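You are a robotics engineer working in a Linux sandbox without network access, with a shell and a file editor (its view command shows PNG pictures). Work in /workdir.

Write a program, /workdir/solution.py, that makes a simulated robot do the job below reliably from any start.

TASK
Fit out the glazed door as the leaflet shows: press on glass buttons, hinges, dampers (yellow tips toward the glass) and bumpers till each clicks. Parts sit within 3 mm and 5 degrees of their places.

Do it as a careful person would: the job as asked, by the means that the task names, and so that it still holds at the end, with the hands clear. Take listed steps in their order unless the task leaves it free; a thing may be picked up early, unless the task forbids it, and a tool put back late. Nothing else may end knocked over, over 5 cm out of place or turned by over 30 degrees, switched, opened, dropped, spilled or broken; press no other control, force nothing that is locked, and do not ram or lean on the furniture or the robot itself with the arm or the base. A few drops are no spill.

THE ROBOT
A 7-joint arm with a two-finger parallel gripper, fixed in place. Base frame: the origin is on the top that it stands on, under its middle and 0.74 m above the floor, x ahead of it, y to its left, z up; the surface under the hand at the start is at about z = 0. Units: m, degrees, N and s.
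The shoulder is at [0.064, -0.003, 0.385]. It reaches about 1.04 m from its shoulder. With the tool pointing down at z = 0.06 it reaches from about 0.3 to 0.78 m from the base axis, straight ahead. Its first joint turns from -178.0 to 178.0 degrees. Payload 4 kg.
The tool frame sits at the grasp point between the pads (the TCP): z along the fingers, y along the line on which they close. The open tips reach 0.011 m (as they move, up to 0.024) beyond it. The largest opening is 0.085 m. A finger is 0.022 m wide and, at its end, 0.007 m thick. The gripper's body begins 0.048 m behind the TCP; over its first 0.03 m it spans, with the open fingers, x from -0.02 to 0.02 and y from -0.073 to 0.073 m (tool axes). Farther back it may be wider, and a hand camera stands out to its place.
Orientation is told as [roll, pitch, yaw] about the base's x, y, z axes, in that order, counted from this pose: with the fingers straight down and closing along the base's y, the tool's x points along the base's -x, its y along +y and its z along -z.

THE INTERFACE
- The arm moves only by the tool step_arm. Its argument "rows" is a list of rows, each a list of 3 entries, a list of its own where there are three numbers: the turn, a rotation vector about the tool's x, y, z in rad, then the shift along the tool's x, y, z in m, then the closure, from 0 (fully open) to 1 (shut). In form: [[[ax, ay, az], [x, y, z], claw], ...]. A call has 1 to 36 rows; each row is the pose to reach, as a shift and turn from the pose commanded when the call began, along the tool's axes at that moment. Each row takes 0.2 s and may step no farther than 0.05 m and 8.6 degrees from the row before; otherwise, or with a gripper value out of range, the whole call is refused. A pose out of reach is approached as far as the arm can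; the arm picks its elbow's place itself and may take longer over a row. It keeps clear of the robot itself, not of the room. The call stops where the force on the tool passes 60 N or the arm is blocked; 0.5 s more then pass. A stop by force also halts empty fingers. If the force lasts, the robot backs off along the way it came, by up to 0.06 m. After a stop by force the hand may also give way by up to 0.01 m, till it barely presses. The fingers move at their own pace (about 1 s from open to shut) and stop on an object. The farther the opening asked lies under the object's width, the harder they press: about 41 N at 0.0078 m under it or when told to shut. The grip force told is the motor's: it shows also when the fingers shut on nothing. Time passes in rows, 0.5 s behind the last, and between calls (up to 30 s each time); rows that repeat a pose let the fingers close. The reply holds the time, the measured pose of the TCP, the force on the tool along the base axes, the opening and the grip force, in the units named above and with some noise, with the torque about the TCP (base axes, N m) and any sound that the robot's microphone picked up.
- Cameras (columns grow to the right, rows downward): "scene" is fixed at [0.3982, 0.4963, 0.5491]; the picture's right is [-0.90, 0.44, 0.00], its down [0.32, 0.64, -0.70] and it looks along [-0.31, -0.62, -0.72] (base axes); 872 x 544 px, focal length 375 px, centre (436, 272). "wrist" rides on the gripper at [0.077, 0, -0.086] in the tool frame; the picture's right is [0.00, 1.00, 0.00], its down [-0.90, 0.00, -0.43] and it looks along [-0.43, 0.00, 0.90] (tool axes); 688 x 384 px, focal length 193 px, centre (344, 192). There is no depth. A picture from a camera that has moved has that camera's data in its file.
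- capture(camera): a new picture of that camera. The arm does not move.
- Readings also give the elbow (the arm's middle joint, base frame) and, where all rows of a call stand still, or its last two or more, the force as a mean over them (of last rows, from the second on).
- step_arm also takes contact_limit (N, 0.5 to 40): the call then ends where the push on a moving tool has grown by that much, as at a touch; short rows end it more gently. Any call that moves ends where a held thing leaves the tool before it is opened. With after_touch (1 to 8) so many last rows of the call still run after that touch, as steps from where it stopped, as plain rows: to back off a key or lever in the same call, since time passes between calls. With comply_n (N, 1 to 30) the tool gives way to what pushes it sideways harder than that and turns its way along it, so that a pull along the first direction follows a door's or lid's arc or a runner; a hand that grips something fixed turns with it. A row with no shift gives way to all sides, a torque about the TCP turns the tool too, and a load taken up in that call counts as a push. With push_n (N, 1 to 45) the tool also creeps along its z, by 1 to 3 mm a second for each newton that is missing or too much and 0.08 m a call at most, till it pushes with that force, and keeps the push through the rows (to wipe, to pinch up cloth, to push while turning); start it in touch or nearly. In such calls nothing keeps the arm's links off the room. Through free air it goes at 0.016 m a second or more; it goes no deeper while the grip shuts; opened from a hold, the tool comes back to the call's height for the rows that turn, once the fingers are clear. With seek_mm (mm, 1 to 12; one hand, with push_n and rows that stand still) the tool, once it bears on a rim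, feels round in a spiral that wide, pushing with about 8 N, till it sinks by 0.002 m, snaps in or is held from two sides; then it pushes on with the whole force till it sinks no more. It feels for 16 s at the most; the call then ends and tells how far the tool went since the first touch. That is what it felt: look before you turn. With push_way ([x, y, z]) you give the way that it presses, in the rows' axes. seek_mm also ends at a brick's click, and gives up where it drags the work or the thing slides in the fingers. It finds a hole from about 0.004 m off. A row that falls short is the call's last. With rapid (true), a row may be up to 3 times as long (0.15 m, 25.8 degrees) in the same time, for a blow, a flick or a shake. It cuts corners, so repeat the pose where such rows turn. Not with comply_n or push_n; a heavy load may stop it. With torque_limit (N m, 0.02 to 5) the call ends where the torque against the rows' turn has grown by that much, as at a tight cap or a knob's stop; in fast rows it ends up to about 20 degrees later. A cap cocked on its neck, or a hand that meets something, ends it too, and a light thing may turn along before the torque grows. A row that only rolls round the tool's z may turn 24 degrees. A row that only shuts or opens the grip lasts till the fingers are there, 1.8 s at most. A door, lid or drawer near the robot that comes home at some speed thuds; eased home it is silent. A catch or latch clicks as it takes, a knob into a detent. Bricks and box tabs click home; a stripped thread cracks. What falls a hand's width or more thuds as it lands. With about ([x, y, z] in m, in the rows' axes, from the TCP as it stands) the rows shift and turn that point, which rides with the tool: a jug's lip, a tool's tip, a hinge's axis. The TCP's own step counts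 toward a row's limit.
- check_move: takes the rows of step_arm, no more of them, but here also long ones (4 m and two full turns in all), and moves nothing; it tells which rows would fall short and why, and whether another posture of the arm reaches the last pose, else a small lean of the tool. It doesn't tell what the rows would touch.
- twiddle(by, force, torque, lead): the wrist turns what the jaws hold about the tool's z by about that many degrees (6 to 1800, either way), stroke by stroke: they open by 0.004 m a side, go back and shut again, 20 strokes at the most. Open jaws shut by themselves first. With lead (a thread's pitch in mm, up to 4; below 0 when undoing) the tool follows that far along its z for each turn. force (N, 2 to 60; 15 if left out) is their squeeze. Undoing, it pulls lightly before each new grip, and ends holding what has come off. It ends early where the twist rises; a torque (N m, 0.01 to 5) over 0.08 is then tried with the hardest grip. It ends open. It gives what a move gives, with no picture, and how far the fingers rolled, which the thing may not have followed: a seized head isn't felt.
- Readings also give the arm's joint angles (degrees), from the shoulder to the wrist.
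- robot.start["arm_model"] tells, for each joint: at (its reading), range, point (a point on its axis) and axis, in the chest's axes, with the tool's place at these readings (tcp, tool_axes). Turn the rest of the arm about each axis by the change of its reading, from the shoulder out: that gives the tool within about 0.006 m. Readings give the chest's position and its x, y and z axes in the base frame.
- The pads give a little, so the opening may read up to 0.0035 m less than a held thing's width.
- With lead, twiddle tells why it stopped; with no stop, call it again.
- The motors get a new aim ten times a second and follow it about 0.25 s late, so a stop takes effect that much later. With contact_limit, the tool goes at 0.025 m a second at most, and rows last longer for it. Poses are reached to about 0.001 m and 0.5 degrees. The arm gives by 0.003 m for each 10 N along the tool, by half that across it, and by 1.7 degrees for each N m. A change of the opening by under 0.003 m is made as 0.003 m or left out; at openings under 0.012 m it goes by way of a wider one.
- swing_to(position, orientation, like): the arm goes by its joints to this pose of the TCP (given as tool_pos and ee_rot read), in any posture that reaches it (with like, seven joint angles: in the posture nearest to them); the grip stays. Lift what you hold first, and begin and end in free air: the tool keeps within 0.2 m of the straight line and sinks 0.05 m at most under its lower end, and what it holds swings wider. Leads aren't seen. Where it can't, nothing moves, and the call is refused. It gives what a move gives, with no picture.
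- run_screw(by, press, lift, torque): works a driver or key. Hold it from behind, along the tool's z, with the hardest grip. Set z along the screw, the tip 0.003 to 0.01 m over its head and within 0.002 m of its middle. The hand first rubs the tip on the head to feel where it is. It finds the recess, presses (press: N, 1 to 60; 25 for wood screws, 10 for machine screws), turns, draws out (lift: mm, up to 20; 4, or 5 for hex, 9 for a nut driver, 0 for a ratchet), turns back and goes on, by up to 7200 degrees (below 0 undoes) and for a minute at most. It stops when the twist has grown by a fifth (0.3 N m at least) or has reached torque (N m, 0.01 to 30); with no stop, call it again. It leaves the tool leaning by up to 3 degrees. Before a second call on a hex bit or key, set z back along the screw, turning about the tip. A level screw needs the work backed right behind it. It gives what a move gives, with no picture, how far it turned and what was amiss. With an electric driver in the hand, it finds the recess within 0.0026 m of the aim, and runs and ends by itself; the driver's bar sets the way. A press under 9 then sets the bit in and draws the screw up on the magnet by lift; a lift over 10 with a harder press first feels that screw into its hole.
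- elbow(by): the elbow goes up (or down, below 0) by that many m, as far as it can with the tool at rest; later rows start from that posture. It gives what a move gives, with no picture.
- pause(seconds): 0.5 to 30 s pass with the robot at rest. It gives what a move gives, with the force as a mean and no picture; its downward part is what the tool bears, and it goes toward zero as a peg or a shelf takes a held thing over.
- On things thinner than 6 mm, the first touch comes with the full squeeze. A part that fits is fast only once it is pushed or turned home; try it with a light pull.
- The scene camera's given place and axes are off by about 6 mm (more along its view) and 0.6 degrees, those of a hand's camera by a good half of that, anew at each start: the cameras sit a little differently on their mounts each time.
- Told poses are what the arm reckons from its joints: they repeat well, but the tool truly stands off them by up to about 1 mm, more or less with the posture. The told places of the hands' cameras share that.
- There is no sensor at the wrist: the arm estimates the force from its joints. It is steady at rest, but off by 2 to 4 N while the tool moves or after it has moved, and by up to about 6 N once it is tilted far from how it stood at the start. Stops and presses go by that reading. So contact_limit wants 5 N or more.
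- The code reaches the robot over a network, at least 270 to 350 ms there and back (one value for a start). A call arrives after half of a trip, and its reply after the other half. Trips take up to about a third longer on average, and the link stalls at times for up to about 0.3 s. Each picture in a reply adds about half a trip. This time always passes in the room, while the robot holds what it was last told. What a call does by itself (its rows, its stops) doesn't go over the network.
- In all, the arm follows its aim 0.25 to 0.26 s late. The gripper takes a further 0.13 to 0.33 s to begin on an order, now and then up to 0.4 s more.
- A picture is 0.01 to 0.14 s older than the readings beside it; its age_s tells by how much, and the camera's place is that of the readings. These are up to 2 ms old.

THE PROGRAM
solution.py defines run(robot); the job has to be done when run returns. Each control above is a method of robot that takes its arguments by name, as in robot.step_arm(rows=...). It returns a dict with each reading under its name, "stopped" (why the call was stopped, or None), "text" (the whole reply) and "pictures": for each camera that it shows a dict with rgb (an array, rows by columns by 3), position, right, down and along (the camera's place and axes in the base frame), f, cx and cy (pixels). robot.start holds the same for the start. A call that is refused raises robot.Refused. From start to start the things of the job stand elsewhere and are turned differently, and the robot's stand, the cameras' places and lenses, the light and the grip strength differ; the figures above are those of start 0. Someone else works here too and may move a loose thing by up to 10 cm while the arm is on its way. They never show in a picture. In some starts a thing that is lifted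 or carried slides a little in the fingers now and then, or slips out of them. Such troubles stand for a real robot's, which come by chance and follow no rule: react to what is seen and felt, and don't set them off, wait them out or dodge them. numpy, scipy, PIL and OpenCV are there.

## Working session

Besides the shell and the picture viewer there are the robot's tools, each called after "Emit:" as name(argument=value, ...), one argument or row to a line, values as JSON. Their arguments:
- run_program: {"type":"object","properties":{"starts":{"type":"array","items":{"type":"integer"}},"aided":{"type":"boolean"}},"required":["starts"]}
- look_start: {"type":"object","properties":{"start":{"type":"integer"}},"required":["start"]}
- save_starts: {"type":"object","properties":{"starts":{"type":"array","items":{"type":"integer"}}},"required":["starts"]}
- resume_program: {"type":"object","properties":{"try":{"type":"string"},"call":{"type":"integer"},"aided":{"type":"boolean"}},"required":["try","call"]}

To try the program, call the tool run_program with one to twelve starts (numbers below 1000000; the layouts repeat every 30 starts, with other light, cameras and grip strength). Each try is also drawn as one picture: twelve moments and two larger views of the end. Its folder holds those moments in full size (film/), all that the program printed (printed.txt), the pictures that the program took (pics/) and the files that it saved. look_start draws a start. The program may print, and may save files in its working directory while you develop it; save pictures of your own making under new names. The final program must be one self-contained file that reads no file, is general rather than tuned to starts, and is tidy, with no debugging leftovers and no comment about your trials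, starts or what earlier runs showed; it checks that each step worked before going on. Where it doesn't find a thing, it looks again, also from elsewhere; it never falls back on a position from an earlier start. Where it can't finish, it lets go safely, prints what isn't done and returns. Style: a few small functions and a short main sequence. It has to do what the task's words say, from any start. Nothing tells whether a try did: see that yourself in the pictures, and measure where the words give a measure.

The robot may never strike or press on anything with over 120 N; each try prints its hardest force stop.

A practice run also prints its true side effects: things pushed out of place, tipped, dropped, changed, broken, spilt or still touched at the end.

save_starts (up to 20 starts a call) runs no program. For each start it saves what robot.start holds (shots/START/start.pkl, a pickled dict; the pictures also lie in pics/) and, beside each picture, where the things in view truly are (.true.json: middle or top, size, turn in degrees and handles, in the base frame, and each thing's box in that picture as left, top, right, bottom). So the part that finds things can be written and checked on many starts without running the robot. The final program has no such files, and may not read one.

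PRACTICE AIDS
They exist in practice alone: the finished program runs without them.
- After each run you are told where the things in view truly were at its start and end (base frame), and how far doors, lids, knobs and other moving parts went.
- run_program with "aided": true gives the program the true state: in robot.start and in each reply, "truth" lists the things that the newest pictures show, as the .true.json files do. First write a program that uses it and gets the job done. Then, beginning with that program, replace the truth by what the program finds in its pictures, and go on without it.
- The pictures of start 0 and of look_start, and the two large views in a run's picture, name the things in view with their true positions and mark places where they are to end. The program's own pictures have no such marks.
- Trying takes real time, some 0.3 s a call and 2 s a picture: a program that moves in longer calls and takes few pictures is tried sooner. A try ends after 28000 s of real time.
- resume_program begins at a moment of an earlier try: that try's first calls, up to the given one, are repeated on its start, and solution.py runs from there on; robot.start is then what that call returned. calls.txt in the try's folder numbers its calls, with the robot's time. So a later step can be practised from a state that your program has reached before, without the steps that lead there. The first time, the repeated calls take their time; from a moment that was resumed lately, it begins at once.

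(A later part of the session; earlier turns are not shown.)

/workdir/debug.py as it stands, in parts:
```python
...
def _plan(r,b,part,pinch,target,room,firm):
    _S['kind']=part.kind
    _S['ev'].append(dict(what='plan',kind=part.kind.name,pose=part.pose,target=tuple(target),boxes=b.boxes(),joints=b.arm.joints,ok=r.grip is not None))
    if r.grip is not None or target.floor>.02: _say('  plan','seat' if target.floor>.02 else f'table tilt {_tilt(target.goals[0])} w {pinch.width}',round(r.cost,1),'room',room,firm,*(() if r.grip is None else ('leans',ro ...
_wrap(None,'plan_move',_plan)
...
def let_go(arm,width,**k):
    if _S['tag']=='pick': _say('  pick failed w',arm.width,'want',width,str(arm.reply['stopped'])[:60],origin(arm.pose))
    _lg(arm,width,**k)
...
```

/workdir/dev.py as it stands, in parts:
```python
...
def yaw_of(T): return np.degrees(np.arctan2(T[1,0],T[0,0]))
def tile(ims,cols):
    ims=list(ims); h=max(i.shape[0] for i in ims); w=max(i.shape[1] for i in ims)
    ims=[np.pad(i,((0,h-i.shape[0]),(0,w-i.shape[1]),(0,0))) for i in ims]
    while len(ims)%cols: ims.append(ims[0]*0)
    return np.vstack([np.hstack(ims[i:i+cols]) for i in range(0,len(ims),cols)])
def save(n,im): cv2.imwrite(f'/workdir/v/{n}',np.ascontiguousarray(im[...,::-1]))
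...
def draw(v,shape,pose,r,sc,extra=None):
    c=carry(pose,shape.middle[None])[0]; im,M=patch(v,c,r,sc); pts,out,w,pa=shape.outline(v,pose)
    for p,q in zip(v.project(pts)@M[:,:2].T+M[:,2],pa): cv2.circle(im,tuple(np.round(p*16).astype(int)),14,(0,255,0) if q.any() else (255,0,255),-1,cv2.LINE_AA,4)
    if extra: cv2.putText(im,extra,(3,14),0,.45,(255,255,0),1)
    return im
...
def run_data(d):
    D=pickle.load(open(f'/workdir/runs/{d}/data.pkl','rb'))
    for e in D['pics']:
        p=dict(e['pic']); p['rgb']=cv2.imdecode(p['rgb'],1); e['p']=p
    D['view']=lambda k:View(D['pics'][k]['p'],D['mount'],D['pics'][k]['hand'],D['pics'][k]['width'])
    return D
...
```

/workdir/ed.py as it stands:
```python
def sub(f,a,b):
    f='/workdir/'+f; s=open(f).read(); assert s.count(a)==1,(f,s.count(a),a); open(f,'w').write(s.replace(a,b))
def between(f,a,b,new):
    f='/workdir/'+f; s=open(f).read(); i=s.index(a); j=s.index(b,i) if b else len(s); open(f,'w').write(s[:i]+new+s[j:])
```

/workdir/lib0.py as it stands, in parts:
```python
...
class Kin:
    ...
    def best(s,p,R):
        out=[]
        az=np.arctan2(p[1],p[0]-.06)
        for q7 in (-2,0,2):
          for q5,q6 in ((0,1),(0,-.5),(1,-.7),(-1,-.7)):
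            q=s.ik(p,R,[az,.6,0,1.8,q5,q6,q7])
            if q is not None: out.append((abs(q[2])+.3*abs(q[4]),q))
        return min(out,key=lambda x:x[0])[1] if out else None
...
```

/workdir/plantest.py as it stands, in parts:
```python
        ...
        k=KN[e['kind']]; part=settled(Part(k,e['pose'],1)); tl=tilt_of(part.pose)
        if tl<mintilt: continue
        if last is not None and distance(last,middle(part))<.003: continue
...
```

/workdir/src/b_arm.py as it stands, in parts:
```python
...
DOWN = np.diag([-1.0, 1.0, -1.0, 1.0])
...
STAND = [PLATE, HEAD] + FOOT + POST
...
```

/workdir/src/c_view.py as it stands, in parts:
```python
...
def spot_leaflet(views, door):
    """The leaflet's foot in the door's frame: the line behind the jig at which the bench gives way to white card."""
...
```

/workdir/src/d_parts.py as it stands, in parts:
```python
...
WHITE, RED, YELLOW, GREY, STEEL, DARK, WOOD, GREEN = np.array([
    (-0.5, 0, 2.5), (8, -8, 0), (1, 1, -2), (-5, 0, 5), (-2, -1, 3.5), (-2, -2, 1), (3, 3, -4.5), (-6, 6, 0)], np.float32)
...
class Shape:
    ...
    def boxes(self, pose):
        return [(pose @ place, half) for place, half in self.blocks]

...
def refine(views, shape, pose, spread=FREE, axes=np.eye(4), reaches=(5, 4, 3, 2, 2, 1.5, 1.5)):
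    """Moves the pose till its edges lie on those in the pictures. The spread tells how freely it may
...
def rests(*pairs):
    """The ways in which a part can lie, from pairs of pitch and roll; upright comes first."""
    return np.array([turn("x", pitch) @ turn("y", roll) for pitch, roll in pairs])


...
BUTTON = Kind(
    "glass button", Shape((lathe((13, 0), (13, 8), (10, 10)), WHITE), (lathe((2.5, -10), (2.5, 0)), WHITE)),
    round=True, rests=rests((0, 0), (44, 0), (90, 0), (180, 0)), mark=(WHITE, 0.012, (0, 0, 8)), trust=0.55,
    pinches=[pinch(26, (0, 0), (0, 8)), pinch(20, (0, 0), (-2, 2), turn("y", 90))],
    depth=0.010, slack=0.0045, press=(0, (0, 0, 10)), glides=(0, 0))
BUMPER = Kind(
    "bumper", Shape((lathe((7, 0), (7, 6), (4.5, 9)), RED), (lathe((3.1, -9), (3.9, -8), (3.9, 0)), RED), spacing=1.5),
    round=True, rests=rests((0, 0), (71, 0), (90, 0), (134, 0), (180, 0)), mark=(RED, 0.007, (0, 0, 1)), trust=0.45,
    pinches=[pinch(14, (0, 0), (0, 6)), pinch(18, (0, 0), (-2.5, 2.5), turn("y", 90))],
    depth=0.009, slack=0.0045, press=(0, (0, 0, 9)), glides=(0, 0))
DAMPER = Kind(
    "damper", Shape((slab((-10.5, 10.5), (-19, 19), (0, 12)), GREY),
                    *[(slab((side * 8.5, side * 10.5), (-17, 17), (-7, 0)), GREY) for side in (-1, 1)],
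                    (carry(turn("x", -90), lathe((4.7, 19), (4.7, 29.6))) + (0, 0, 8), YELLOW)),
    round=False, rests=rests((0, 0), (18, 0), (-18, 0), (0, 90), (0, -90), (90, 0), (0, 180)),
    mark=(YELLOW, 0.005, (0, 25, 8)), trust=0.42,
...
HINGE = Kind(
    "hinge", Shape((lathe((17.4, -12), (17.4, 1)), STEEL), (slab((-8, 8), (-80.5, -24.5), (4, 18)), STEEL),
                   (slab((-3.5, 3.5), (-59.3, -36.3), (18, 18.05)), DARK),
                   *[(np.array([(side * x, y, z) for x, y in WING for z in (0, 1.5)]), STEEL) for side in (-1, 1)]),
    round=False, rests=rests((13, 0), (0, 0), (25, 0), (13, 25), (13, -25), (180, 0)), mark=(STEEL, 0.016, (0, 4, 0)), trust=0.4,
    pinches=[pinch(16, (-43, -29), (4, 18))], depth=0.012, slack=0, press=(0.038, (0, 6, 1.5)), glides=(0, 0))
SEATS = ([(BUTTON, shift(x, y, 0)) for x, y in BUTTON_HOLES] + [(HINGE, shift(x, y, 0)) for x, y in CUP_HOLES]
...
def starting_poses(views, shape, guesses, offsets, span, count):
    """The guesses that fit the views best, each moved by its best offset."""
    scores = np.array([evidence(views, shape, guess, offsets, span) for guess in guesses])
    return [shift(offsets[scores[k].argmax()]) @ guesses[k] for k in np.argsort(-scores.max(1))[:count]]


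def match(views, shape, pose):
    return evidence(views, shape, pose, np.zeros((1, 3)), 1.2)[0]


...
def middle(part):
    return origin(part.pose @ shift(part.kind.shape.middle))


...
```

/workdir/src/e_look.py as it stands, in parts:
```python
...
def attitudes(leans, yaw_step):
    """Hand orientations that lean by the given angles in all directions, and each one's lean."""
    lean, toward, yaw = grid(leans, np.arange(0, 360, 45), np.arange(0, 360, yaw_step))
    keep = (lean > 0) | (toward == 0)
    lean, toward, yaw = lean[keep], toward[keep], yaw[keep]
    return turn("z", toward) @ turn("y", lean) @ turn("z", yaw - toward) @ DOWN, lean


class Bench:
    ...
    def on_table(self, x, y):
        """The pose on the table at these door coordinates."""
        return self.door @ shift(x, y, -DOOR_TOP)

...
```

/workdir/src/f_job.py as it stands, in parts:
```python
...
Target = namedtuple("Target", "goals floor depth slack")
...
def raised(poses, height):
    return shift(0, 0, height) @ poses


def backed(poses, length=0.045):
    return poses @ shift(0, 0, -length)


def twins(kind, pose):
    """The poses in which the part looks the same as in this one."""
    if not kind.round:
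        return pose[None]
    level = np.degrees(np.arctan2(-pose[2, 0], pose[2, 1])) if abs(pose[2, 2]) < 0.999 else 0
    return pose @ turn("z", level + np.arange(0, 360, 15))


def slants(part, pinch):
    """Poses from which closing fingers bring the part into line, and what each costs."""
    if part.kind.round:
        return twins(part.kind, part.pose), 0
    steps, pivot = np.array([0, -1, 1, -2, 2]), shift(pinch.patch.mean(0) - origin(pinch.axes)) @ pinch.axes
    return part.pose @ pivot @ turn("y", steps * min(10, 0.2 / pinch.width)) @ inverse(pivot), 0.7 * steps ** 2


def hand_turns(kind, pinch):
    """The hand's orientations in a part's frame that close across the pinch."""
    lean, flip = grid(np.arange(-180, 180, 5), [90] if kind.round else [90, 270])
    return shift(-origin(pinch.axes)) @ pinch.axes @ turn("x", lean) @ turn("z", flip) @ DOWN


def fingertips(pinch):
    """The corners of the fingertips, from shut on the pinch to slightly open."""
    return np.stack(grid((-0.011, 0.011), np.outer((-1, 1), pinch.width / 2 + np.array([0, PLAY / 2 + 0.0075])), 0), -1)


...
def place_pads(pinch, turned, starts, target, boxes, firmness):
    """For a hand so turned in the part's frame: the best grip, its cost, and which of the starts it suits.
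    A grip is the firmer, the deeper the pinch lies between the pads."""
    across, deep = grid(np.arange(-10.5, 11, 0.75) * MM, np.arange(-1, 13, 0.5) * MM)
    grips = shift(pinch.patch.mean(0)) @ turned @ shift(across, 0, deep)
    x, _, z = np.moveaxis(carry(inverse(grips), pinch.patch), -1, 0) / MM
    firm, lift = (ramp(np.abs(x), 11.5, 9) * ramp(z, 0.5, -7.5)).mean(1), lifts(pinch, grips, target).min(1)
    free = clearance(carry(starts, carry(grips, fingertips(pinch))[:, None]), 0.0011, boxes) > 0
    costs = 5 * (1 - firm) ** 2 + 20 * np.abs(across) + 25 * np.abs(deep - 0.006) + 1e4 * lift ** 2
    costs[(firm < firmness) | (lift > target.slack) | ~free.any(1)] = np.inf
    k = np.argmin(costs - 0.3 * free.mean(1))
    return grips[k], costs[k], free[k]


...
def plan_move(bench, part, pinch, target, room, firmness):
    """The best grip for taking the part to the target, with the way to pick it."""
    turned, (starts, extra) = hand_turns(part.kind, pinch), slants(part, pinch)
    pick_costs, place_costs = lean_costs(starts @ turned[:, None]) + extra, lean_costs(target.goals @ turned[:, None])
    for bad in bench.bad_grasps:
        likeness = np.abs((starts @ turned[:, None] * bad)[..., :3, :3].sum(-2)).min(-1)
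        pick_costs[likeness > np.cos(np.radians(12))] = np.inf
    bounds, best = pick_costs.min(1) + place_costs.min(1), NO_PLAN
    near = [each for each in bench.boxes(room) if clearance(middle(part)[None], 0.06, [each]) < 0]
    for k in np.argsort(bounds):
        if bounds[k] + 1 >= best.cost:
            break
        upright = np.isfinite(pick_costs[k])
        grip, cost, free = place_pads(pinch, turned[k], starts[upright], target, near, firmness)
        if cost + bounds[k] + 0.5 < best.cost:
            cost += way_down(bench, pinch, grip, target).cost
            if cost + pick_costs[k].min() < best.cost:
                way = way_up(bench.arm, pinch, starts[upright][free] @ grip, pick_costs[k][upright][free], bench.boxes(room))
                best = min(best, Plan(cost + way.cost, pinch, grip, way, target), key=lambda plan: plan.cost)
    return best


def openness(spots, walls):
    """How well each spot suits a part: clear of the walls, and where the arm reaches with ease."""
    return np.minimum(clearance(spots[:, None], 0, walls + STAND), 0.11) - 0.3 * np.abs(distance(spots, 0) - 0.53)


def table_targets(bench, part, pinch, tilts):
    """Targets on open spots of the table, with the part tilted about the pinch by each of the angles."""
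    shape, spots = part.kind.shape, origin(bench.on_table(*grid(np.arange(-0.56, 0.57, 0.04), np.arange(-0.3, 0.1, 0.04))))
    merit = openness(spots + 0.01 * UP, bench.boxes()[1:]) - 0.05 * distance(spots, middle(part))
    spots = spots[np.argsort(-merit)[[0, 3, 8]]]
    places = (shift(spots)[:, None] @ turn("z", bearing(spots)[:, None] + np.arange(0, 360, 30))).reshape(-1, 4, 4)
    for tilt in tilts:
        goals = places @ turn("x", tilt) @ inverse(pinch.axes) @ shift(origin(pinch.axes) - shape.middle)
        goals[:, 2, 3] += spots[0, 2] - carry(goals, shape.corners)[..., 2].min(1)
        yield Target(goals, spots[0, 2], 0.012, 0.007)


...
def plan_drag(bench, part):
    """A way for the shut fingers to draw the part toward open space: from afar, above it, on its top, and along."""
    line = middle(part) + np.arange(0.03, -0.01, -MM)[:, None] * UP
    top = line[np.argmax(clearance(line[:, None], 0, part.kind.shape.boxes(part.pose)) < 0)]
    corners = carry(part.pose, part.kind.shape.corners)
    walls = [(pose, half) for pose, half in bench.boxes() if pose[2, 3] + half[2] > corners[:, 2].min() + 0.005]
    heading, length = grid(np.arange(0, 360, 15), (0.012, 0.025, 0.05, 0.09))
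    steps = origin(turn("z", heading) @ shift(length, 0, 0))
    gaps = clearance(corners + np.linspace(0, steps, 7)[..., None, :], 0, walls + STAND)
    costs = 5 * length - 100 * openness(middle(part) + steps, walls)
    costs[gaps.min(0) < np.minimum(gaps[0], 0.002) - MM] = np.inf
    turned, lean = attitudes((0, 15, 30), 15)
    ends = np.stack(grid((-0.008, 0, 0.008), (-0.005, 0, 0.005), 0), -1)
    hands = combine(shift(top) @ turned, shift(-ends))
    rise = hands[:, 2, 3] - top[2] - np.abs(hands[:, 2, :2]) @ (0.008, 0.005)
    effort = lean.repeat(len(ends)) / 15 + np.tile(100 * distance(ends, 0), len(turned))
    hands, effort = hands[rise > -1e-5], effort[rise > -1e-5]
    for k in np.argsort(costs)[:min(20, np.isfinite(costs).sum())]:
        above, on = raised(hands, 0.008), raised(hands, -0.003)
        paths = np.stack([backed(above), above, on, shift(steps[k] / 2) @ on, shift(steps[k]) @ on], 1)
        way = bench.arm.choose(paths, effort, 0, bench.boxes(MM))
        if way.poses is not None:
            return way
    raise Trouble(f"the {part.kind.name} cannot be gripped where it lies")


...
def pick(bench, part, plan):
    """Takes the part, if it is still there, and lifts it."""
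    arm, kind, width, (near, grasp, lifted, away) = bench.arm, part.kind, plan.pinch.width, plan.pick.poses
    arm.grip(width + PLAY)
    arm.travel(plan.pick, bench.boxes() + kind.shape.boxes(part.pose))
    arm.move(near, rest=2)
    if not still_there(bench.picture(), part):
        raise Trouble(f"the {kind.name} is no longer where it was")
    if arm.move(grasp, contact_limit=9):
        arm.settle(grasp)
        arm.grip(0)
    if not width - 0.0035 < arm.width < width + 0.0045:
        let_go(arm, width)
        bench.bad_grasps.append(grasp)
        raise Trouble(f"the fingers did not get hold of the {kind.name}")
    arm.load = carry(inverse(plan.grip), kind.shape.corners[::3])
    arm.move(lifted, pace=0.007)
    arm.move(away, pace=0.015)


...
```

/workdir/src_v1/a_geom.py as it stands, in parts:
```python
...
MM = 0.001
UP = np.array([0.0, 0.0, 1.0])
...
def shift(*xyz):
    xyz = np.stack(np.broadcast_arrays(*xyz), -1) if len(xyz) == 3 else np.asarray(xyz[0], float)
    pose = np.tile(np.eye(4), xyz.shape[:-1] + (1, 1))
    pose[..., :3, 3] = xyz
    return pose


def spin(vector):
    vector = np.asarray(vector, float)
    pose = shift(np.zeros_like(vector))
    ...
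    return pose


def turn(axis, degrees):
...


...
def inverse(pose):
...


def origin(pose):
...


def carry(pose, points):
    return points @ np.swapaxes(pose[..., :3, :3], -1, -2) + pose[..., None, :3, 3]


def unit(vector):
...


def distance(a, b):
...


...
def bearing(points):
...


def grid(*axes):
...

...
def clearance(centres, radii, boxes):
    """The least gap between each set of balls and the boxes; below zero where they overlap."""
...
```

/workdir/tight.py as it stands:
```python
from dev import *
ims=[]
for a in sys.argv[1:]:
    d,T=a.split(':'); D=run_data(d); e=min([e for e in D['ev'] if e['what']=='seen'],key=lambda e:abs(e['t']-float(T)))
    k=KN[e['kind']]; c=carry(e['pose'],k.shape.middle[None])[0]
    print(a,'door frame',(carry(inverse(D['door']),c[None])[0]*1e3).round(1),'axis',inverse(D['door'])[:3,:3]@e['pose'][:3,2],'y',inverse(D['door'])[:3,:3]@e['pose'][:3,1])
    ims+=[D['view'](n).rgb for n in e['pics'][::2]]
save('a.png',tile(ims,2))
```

View /workdir/runs/034_start4/film.png

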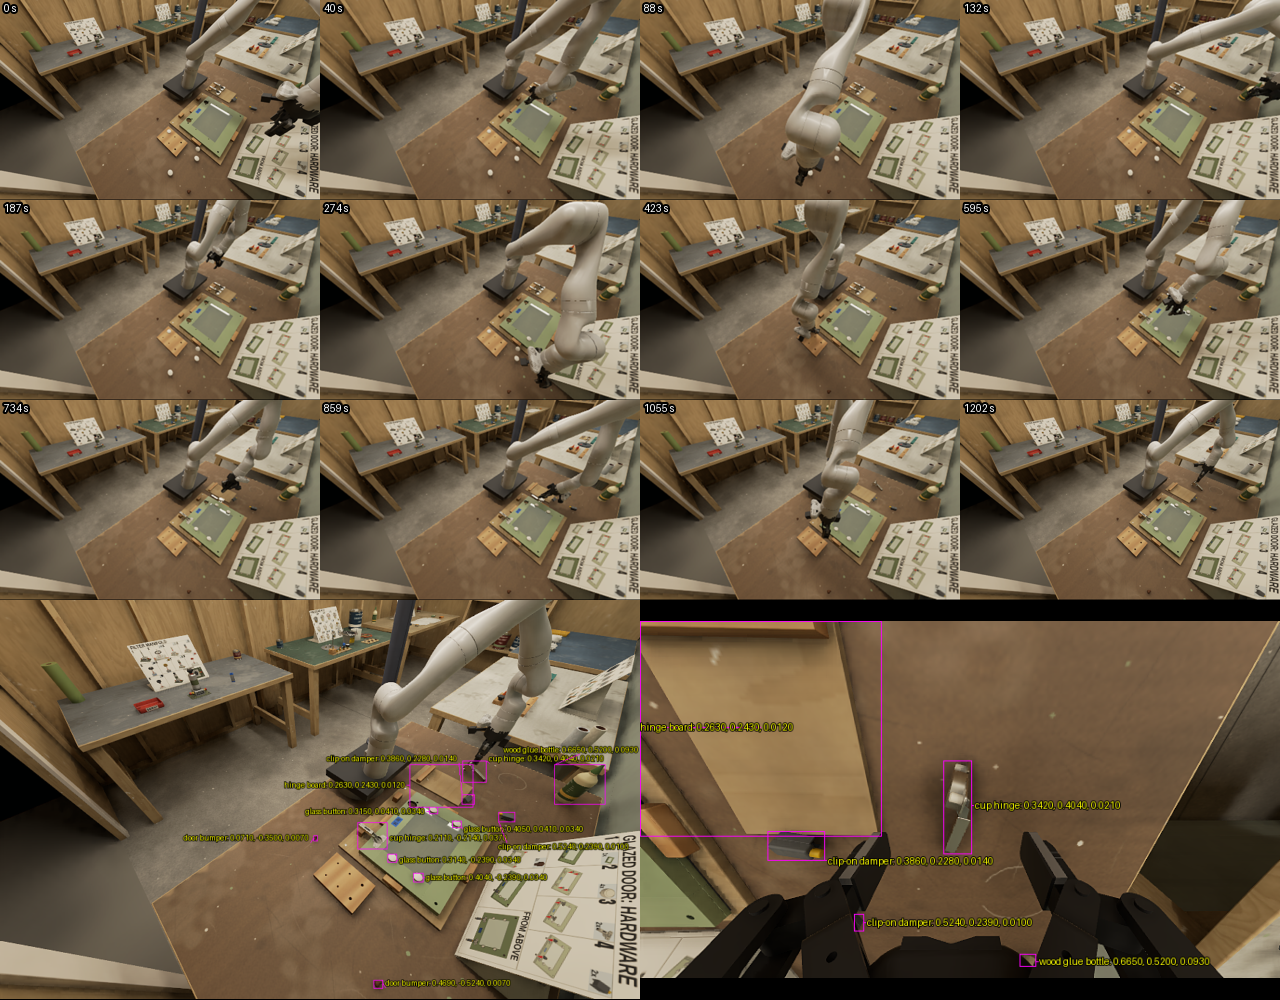

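```bash
cd /workdir; export OMP_NUM_THREADS=1; cat > t.py <<'EOF'
from dev import *
D=run_data('034_start4'); e=[e for e in D['ev'] if e['what']=='seen'][-1]
V=[D['view'](n) for n in e['pics']]
c=np.array([0.342,0.404,0.021]); best=[]
for roll in (60,75,90,105,120,-60,-75,-90,-105,-120):
  for pitch in (-20,0,20):
    g=shift(c)@turn('z',np.arange(0,360,15))@turn('x',pitch)@turn('y',roll)@shift(-HINGE.shape.middle)
    off=np.stack(grid(*[np.linspace(-.02,.02,9)]*2,[0,.005,.01]),-1)
    p=refine(V,HINGE.shape,starting_poses(V,HINGE.shape,g,off,3,1)[0]); best.append((match(V,HINGE.shape,p),p))
best.sort(key=lambda x:-x[0])
for s,p in best[:5]:
    print(round(s,2),p[2,:3],carry(p,HINGE.shape.middle[None])[0],carry(p,HINGE.shape.corners)[:,2].min())
p=best[0][1]; C=carry(p,HINGE.shape.corners); k=np.argsort(C[:,2])[:8]; print(HINGE.shape.corners[k]*1e3,C[k,2]*1e3)
ims=[draw(v,HINGE.shape,p,90,2.2) for v in V]
for T in (767,810):
    e=min([e for e in D['ev'] if e['what']=='near'],key=lambda e:abs(e['t']-T)); ims.append(cv2.resize(D['view'](e['pics'][0]).rgb,(594,332)))
save('a.png',tile(ims,3))
# stable rests of the hulls
for K in (HINGE,DAMPER,BUTTON,BUMPER):
    h=ConvexHull(K.shape.corners); eq=np.unique(h.equations.round(5),axis=0)
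    com={'hinge':np.array([0,-.02,.004]),'damper':np.array([0,.001,.005])}.get(K.name)
    if com is None: continue
    for q in eq:
        n=q[:3]; foot=com-(com@n+q[3])*n
        if (h.equations[:,:3]@foot+h.equations[:,3]).max()<2e-4: print(K.name,'up',-n,'pitch',round(np.degrees(np.arcsin(-n[1]))),'roll',round(np.degrees(np.arctan2(n[0],-n[2]))),'com h',round(-(com@n+q[3])*1e3,1))
EOF
python t.py
```

```text
0.49 [-0.971  0.238 -0.019] [0.341 0.404 0.019] -0.002576400777415014
0.45 [-0.966  0.257 -0.029] [0.341 0.404 0.02 ] -0.0010393988963145404
0.38 [-0.942  0.307  0.134] [0.341 0.407 0.021] -0.0020249921160565496
0.33 [-0.932  0.293 -0.212] [0.342 0.402 0.023] -0.0018123542289764996
0.32 [ 0.981  0.147 -0.124] [0.347 0.42  0.019] -0.0060239532794171095
[[ 31.    5.    1.5]
 [ 31.    5.    0. ]
 [  8.  -80.5  18. ]
 [  8.  -80.5   4. ]
 [ 31.   14.    1.5]
 [ 31.   14.    0. ]
 [ 28.   17.    1.5]
 [ 28.   17.    0. ]] [-2.576 -2.548 -0.928 -0.66  -0.432 -0.404  3.196  3.224]
hinge up [0.966 0.26  0.   ] pitch 15 roll -90 com h 23.4
hinge up [0.032 0.242 0.97 ] pitch 14 roll -2 com h 14.9
hinge up [-0.  1. -0.] pitch 90 roll 180 com h 60.5
hinge up [0.    0.246 0.969] pitch 14 roll 0 com h 14.9
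hinge up [-0.    -0.358 -0.934] pitch -21 roll 180 com h 11.5
hinge up [-0.    -0.996  0.091] pitch -85 roll 0 com h 38.7
hinge up [-0.032  0.242  0.97 ] pitch 14 roll 2 com h 14.9
hinge up [-0.966  0.26  -0.   ] pitch 15 roll 90 com h 23.4
damper up [ 1. -0. -0.] pitch 0 roll -90 com h 10.5
damper up [-0.  1. -0.] pitch 90 roll 180 com h 20.0
damper up [0.    0.962 0.275] pitch 74 roll 0 com h 20.6
damper up [-0.     0.018 -1.   ] pitch 1 roll 180 com h 7.4
damper up [-0.  0.  1.] pitch 0 roll 0 com h 12.0
damper up [-0. -1. -0.] pitch -90 roll 180 com h 28.6
damper up [-1. -0. -0.] pitch 0 roll 90 com h 10.5
```

View /workdir/v/a.png

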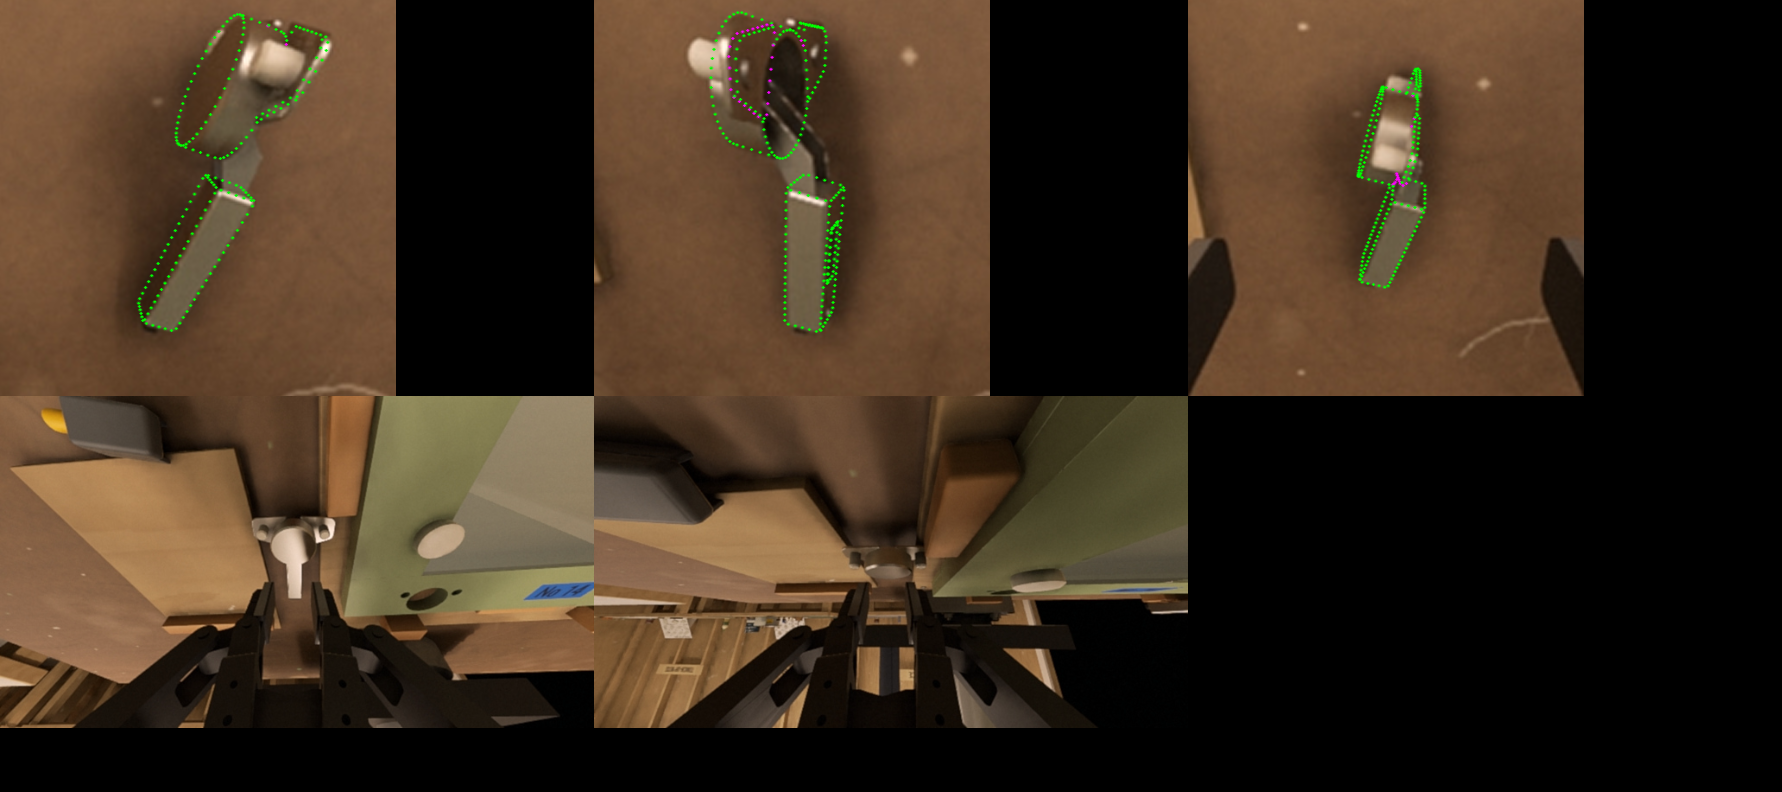

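```bash
cd /workdir; export OMP_NUM_THREADS=1; python tight.py 033_start9:1435 033_start8:1464; python - <<'EOF'
from dev import *
for d in ('033_start9','033_start8','033_start4','033_start2','033_start3','033_start7'):
    D=run_data(d); L=spot_leaflet([D['view'](k) for k in range(6)],D['door']); print(d,origin(L),yaw_of(L),origin(D['door']),yaw_of(D['door']))
EOF
```

```text
033_start9:1435 door frame [ 64.4 181.3 -27. ] axis [-0.941  0.168  0.293] y [ 0.282 -0.087  0.955]
033_start8:1464 door frame [ 86.3 177.3 -27.3] axis [-0.273  0.905  0.325] y [ 0.094 -0.312  0.946]
033_start9 [ 0.     0.207 -0.034] 2.0 [ 0.358 -0.099  0.033] -90.0287086011206
033_start8 [ 0.     0.209 -0.034] 1.5000000000000002 [0.397 0.112 0.034] -44.54288480680222
033_start4 [ 0.     0.209 -0.034] 2.5 [ 0.359 -0.098  0.033] -90.02129755728228
033_start2 [ 0.     0.188 -0.034] 0.0 [0.359 0.148 0.034] -44.980532459542474
033_start3 [ 0.     0.203 -0.034] -2.0 [ 0.359 -0.251  0.034] -90.16071647161641
033_start7 [ 0.     0.205 -0.034] 0.5 [ 0.359 -0.     0.033] -89.50340612428974
```

View /workdir/v/a.png

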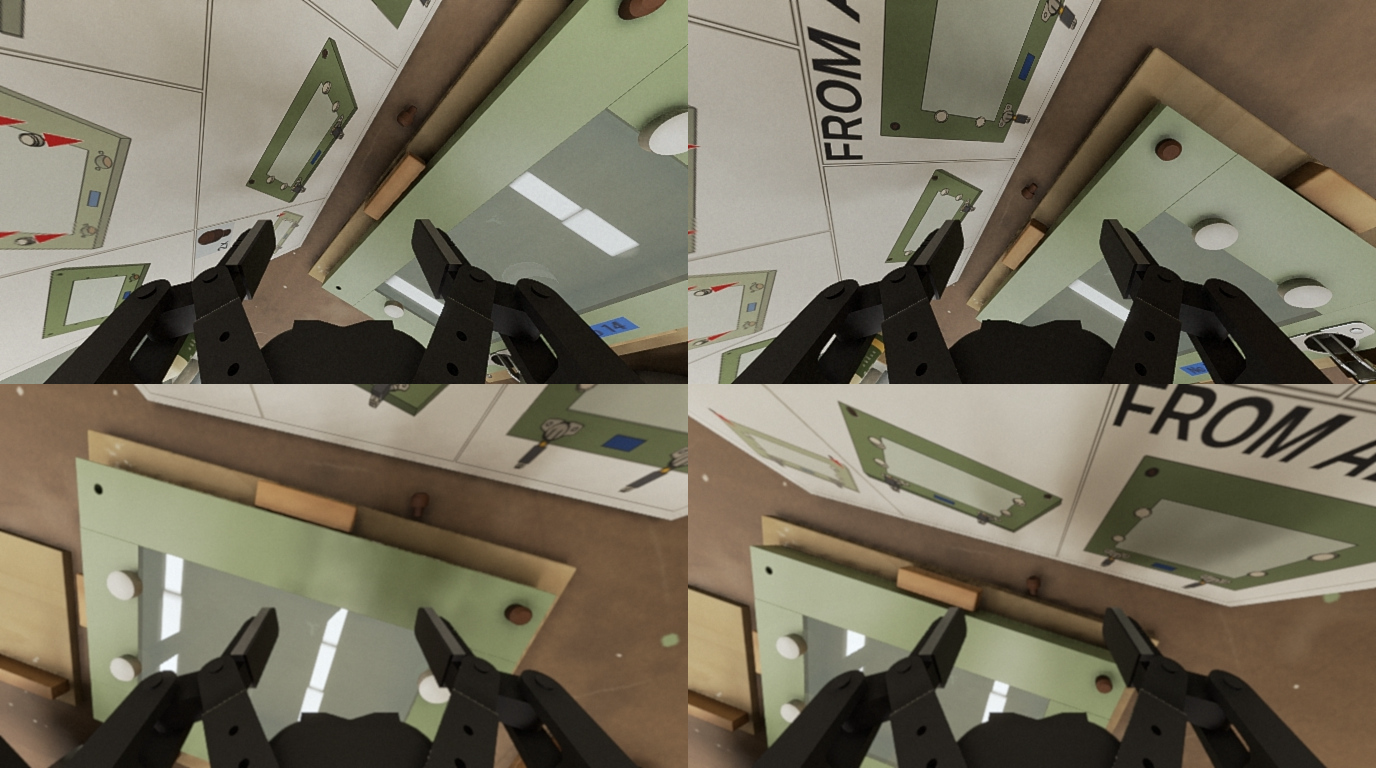

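```bash
cd /workdir; cp -r src src_v2; grep -n "pinches\|Pinch\|pinch(" src/*.py debug.py | cut -c1-170; cat ed.py
```

```text
src/d_parts.py:141:def pinch(width, along, height, axes=np.eye(4)):
src/d_parts.py:143:    return Pinch(width * MM, carry(axes, np.stack(grid([0], np.linspace(*along, 3), np.linspace(*height, 9)), -1) * MM), axes)
src/d_parts.py:146:Pinch = namedtuple("Pinch", "width patch axes")
src/d_parts.py:147:Kind = namedtuple("Kind", "name shape round rests mark trust pinches depth slack press glides")
src/d_parts.py:154:    pinches=[pinch(26, (0, 0), (0, 8)), pinch(20, (0, 0), (-2, 2), turn("y", 90))],
src/d_parts.py:159:    pinches=[pinch(14, (0, 0), (0, 6)), pinch(18, (0, 0), (-2.5, 2.5), turn("y", 90))],
src/d_parts.py:167:    pinches=[pinch(22, (-7, 7), (0, 12)), pinch(49, (-4, 4), (4, 12), shift(0, 0.0053, 0) @ turn("z", 90))],
src/d_parts.py:174:    pinches=[pinch(16, (-43, -29), (4, 18))], depth=0.012, slack=0, press=(0.038, (0, 6, 1.5)), glides=(0, 0))
src/d_parts.py:322:    pivot = shift(origin(part.pose @ shift(part.kind.pinches[0].patch.mean(0))))
src/f_job.py:132:        yield from (plan_move(bench, part, part.kind.pinches[0], seat, room, firmness) for room in (0.005, 0.0025))
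src/f_job.py:133:        for tilts, pinch in product(((0, 20, -20), (40, -40, -60, 60, -75, 90)), part.kind.pinches):
src/f_job.py:246:    hands = combine(twins(kind, part.pose) @ shift(np.array(point) * MM), hand_turns(kind, kind.pinches[0]))
def sub(f,a,b):
    f='/workdir/'+f; s=open(f).read(); assert s.count(a)==1,(f,s.count(a),a); open(f,'w').write(s.replace(a,b))
def between(f,a,b,new):
    f='/workdir/'+f; s=open(f).read(); i=s.index(a); j=s.index(b,i) if b else len(s); open(f,'w').write(s[:i]+new+s[j:])
```

```bash
cd /workdir; python - <<'EOF'
from ed import *
between('src/d_parts.py','def pinch(width','Kind = namedtuple','''def pinch_across(frame, width, length, height, give=0.0035, turns=False):
    """A way to hold a part: across the frame's x, on a patch so long along its y and so high along its z. The fingers
    may close by the give below the width; where the pinch turns, it may be taken from any side of a round part."""
    patch = np.stack(grid([0], np.linspace(-0.5, 0.5, 3) * length, np.linspace(-0.5, 0.5, 9) * height), -1)
    return Pinch(frame, width, carry(frame, patch), give, turns)


Pinch = namedtuple("Pinch", "frame width patch give turns")
''')
sub('src/d_parts.py','trust pinches depth','trust pinch depth')
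sub('src/d_parts.py','pinches=[pinch(26, (0, 0), (0, 8)), pinch(20, (0, 0), (-2, 2), turn("y", 90))],','pinch=pinch_across(shift(0, 0, 0.004), 0.026, 0, 0.008, turns=True),')
sub('src/d_parts.py','pinches=[pinch(14, (0, 0), (0, 6)), pinch(18, (0, 0), (-2.5, 2.5), turn("y", 90))],','pinch=pinch_across(shift(0, 0, 0.003), 0.014, 0, 0.006, turns=True),')
sub('src/d_parts.py','pinches=[pinch(22, (-7, 7), (0, 12)), pinch(49, (-4, 4), (4, 12), shift(0, 0.0053, 0) @ turn("z", 90))],','pinch=pinch_across(shift(0, 0, 0.006), 0.022, 0.014, 0.012),')
sub('src/d_parts.py','''    round=False, rests=rests((13, 0), (0, 0), (25, 0), (13, 25), (13, -25), (180, 0)), mark=(STEEL, 0.016, (0, 4, 0)), trust=0.4,
    pinches=[pinch(16, (-43, -29), (4, 18))], depth=0.012, slack=0, press=(0.038, (0, 6, 1.5)), glides=(0, 0))''',
'''    round=False, rests=rests((13, 0), (0, 0), (25, 0), (13, 25), (13, -25), (15, 90), (15, -90), (180, 0), (-159, 0)),
    mark=(STEEL, 0.016, (0, 4, 0)), trust=0.4,
    pinch=pinch_across(shift(0, -0.036, 0.011), 0.016, 0.014, 0.014),
    depth=0.012, slack=0, press=(0.038, (0, 6, 1.5)), glides=(0, 0))''')
sub('src/d_parts.py','pivot = shift(origin(part.pose @ shift(part.kind.pinches[0].patch.mean(0))))','pivot = shift(origin(part.pose @ part.kind.pinch.frame))')
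between('src/f_job.py','def slants(','def fingertips','''def slants(part, pinch):
    """Poses from which closing fingers bring the part into line, and what each costs."""
    if pinch.turns:
        return twins(part.kind, part.pose), 0
    steps = np.array([0, -1, 1, -2, 2])
    return part.pose @ pinch.frame @ turn("y", steps * min(10, 0.2 / pinch.width)) @ inverse(pinch.frame), 0.7 * steps ** 2


def hand_turns(pinch):
    """The hand's orientations in a part's frame that close across the pinch."""
    lean, flip = grid(np.arange(-180, 180, 5), [90] if pinch.turns else [90, 270])
    return attitude(pinch.frame) @ turn("x", lean) @ turn("z", flip) @ DOWN


''')
sub('src/a_geom.py','def carry(pose','''def attitude(pose):
    return shift(-origin(pose)) @ pose


def carry(pose''')
sub('src/f_job.py','grips = shift(pinch.patch.mean(0)) @','grips = shift(origin(pinch.frame)) @')
sub('src/f_job.py','hand_turns(part.kind, pinch), slants','hand_turns(pinch), slants')
sub('src/f_job.py','hand_turns(kind, kind.pinches[0])','hand_turns(kind.pinch)')
between('src/f_job.py','def table_targets(','    corners = carry(part.pose, part.kind.shape.corners)','''def table_target(bench, part, turned):
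    """A target on open spots of the table, for the part so turned."""
    shape, spots = part.kind.shape, origin(bench.on_table(*grid(np.arange(-0.56, 0.57, 0.04), np.arange(-0.3, 0.1, 0.04))))
    merit = openness(spots + 0.01 * UP, bench.boxes()[1:]) - 0.05 * distance(spots, middle(part))
    spots = spots[np.argsort(-merit)[[0, 3, 8]]]
    places = (shift(spots)[:, None] @ turn("z", bearing(spots)[:, None] + np.arange(0, 360, 30))).reshape(-1, 4, 4)
    goals = places @ turned @ shift(-shape.middle)
    goals[:, 2, 3] += spots[0, 2] - carry(goals, shape.corners)[..., 2].min(1)
    return Target(goals, spots[0, 2], 0.012, 0.007)


def level_axis(part):
    """The level direction about which the part has tipped over."""
    pose = twins(part.kind, part.pose)[0]
    return unit(pose[:3, np.argmin(np.abs(pose[2, :2]))] * (1, 1, 0))


def rough_pinches(part):
    """Level pinches across the part as it lies, from all sides, the narrowest first."""
    centre, pinches = origin(part.pose @ part.kind.pinch.frame), []
    for frame in inverse(part.pose) @ shift(centre) @ turn("z", bearing(level_axis(part)) + np.arange(0, 180, 30)):
        x, y, _ = carry(inverse(frame), part.kind.shape.points).T
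        low, high = np.percentile(x[np.abs(y) < 0.015], (0, 100))
        pinches.append(pinch_across(frame @ shift((low + high) / 2, 0, 0), high - low, 0.006, 0.006, high - low - 0.007))
    return sorted((pinch for pinch in pinches if pinch.width < 0.055), key=lambda pinch: pinch.width)


def plans(bench, part, seat):
    """Plans for the part, the safest first: straight to the seat; to the open table, so near to upright that it can
    be taken anew there; or by any pinch at all to the open table, turned toward upright if that can be done."""
    pinch = part.kind.pinch
    for firmness in (0.45, 0.25):
        yield from (plan_move(bench, part, pinch, seat, room, firmness) for room in (0.005, 0.0025))
        for tilt in (0, 20, -20, 40, -40, -60, 60):
            yield plan_move(bench, part, pinch, table_target(bench, part, turn("x", tilt)), 0.0025, firmness)
    for degrees in (90, 60, 35, 0):
        both = spin(np.radians([[degrees], [-degrees]]) * level_axis(part)) @ attitude(part.pose)
        target = table_target(bench, part, both[np.argmax(both[:, 2, 2])])
        if target.goals[0, 2, 2] > part.pose[2, 2] - 0.01:
            yield from (plan_move(bench, part, pinch, target, 0.0015, 0.4) for pinch in rough_pinches(part))


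def plan_drag(bench, part):
    """A way for the shut fingers to draw the part toward open space: from afar, above it, on its top, and along."""
    line = origin(part.pose @ part.kind.pinch.frame) + np.arange(0.02, 0, -MM)[:, None] * UP
    top = line[np.argmax(clearance(line[:, None], 0, part.kind.shape.boxes(part.pose)) < 0)]
''')
sub('src/f_job.py','''    heading, length = grid(np.arange(0, 360, 15), (0.012, 0.025, 0.05, 0.09))
    steps = origin(turn("z", heading) @ shift(length, 0, 0))
    gaps = clearance(corners + np.linspace(0, steps, 7)[..., None, :], 0, walls + STAND)
    costs = 5 * length - 100 * openness(middle(part) + steps, walls)
    costs[gaps.min(0) < np.minimum(gaps[0], 0.002) - MM] = np.inf
''','''    heading, length = grid(np.arange(0, 360, 7.5), (0.015, 0.03, 0.06, 0.12, 0.2, 0.3))
    steps = origin(attitude(bench.door) @ turn("z", heading) @ shift(length, 0, 0))
    gaps = clearance(corners + np.linspace(0, steps, 13)[..., None, :], 0, walls + STAND)
    costs = 5 * length - 100 * openness(middle(part) + steps, walls)
    costs[gaps.min(0) < np.minimum(gaps[0], 0.002) - 0.002] = np.inf
    steps = unit(steps) * np.minimum(length, 0.08)[:, None]
''')
sub('src/f_job.py','if not width - 0.0035 < arm.width < width + 0.0045:','if not width - plan.pinch.give < arm.width < width + 0.0045:')
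sub('debug.py',"str(arm.reply['stopped'])[:60],origin(arm.pose))","str(arm.reply['stopped'])[:30],origin(arm.pose),'F',arm.reply['force'],'T',arm.reply['wrist_torque'])")
sub('debug.py',"w {pinch.width}'","w {pinch.width:.3f}'")
EOF
grep -n "^def attitudes\|attitude(" src/*.py; export OMP_NUM_THREADS=1; sed -i 's/^        if tl<mintilt: continue/        if tl<mintilt or e["t"]<float(os.environ.get("T0",0)): continue/' plantest.py; (T0=1400 python plantest.py 033_start9 > o1.txt 2>&1 &) ; timeout 500 python plantest.py 033_start4 034_start4; cat o1.txt
```

```text
src/a_geom.py:62:def attitude(pose):
src/e_look.py:10:def attitudes(leans, yaw_step):
src/f_job.py:46:    return attitude(pinch.frame) @ turn("x", lean) @ turn("z", flip) @ DOWN
src/f_job.py:152:        both = spin(np.radians([[degrees], [-degrees]]) * level_axis(part)) @ attitude(part.pose)
src/f_job.py:165:    steps = origin(attitude(bench.door) @ turn("z", heading) @ shift(length, 0, 0))
t4 334 glass button [225.  32. -25.] tilt 44 2s -> seat w 0.026 cost 2.4 leans 9 35 firm 0.79 lift 4.3
t4 524 hinge [-226. -115.  -20.] tilt 180 12s DRAG [-79.316  10.442  -0.   ] lean 15 2s
t4 629 hinge [-225. -115.  -19.] tilt 180 12s DRAG [-79.316  10.442  -0.   ] lean 15 1s
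t4 669 hinge [-232.  -97.  -19.] tilt 180 11s DRAG [-79.316  10.442  -0.   ] lean 15 2s
t4 706 hinge [-236.  -90.  -19.] tilt 180 6s -> table 120 w 0.016 cost 5.1 leans 15 61 firm 0.57 lift 0.0
t4 745 hinge [-237.  -80.  -19.] tilt 180 9s -> table 60 w 0.016 cost 8.2 leans 45 75 firm 0.34 lift 0.0
t9 1435 bumper [ 64. 181. -27.] tilt 73 48s -> table 38 w 0.019 cost 2.7 leans 5 33 firm 0.56 lift 6.8
```

```bash
cd /workdir; python - <<'EOF'
from ed import *
between('src/f_job.py','def plan_drag(','    turned, lean = attitudes((0, 15, 30), 15)','''def slides(bench, part):
    """Shifts that take the part toward open space without running into anything, the best first."""
    heading, length = grid(np.arange(0, 360, 7.5), (0.015, 0.03, 0.06, 0.12, 0.2, 0.3))
    steps, walls = origin(attitude(bench.door) @ turn("z", heading) @ shift(length, 0, 0)), []
    points, free = carry(part.pose, part.kind.shape.points[::4]), length > 0
    for pose, half in bench.boxes() + STAND:
        low = points[points[:, 2] < pose[2, 3] + half[2] - 0.004]
        if len(low):
            walls.append((pose, half + 0.02 * UP))
            gaps = clearance(low + np.linspace(0, steps, 13)[..., None, :], 0, walls[-1:])
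            free &= gaps.min(0) > np.minimum(gaps[0], 0.002) - 0.0015
    order = np.argsort(5 * length - 100 * openness(middle(part) + steps, walls))
    return (unit(steps) * np.minimum(length, 0.08)[:, None])[order[free[order]]]


def plan_drag(bench, part):
    """A way for the shut fingers to draw the part along: from afar, above it, on its top, and to the end."""
    line = origin(part.pose @ part.kind.pinch.frame) + np.arange(0.02, 0, -MM)[:, None] * UP
    top = line[np.argmax(clearance(line[:, None], 0, part.kind.shape.boxes(part.pose)) < 0)]
''')
sub('src/f_job.py','''    for k in np.argsort(costs)[:min(20, np.isfinite(costs).sum())]:
        above, on = raised(hands, 0.008), raised(hands, -0.003)
        paths = np.stack([backed(above), above, on, shift(steps[k] / 2) @ on, shift(steps[k]) @ on], 1)
''','''    above, on = raised(hands, 0.008), raised(hands, -0.003)
    for step in slides(bench, part)[:25]:
        paths = np.stack([backed(above), above, on, shift(step / 2) @ on, shift(step) @ on], 1)
''')
sub('src/a_geom.py','def attitude(pose)','def rotation(pose)')
EOF
sed -i 's/\battitude(/rotation(/g' src/f_job.py; export OMP_NUM_THREADS=1; timeout 500 python plantest.py 034_start4; sh b.sh "[]" 1; python rs.py 033_start4 5 613
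```

```text
t4 629 hinge [-225. -115.  -19.] tilt 180 13s DRAG [-15.     25.981  -0.   ] lean 15 2s
t4 669 hinge [-232.  -97.  -19.] tilt 180 11s DRAG [-7.5  12.99 -0.  ] lean 15 2s
t4 706 hinge [-236.  -90.  -19.] tilt 180 6s -> table 120 w 0.016 cost 5.1 leans 15 61 firm 0.57 lift 0.0
t4 745 hinge [-237.  -80.  -19.] tilt 180 9s -> table 60 w 0.016 cost 8.2 leans 45 75 firm 0.34 lift 0.0
```

Emit:
resume_program(
  try="033_start4",
  call=317,
  aided=true,
)

```text
start 4: the program ran to its end; ended at 1550 s after 376 calls; force stops 0; side effects: none; picture: runs/035_start4/film.png
truly, at the start (base frame, m): glass button middle [0.198, -0.369, 0.018], turned 168.0 degrees; glass button middle [0.414, -0.377, 0.01], turned 51.0 degrees; glass button middle [0.354, -0.532, 0.01], turned 11.0 degrees; glass button middle [0.391, -0.324, 0.008], turned -114.0 degrees; cup hinge middle [0.223, 0.283, 0.023], turned -91.0 degrees; cup hinge middle [0.221, 0.205, 0.023], turned -91.0 degrees; clip-on damper middle [0.386, 0.228, 0.014], turned -12.0 degrees; clip-on damper middle [0.524, 0.239, 0.01], turned 110.0 degrees; door bumper middle [0.469, -0.524, 0.007], turned 65.0 degrees; door bumper middle [0.071, -0.35, 0.007], turned -52.0 degrees; leaflet middle [0.663, -0.124, 0.133], turned -88.0 degrees; glazed door middle [0.36, -0.1, 0.025], turned -90.0 degrees
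truly, at the end (base frame, m): glass button middle [0.314, 0.041, 0.034], turned -117.0 degrees; glass button middle [0.314, -0.239, 0.034], turned 83.0 degrees; glass button middle [0.404, -0.239, 0.034], turned 55.0 degrees; glass button middle [0.404, 0.041, 0.034], turned -117.0 degrees; cup hinge middle [0.21, -0.214, 0.037], turned -90.0 degrees; cup hinge middle [0.21, 0.016, 0.037], turned -90.0 degrees; clip-on damper middle [0.386, 0.228, 0.014], turned -12.0 degrees; clip-on damper middle [0.524, 0.239, 0.01], turned 110.0 degrees; door bumper middle [0.469, -0.524, 0.007], turned 65.0 degrees; door bumper middle [0.071, -0.35, 0.007], turned -52.0 degrees; glazed door middle [0.359, -0.099, 0.025], turned -90.0 degrees; leaflet middle [0.663, -0.124, 0.133], turned -88.0 degrees; peg block middle [0.248, -0.397, 0.009], turned -90.0 degrees; hinge board middle [0.263, 0.243, 0.012], turned -91.0 degrees
Trying again with a hinge: the fingers did not get hold of the hinge.
Trying again with a hinge: the fingers did not get hold of the hinge.
Trying again with a hinge: the fingers did not get hold of the hinge.
Trying again with a hinge: the fingers did not get hold of the hinge.
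Trying again with a hinge: the fingers did not get hold of the hinge.
Trying again with a hinge: the part has left the fingers.
Trying again with a hinge: the fingers did not get hold of the hinge.
fitted 6 clicks 6 pops 0 real 649
```

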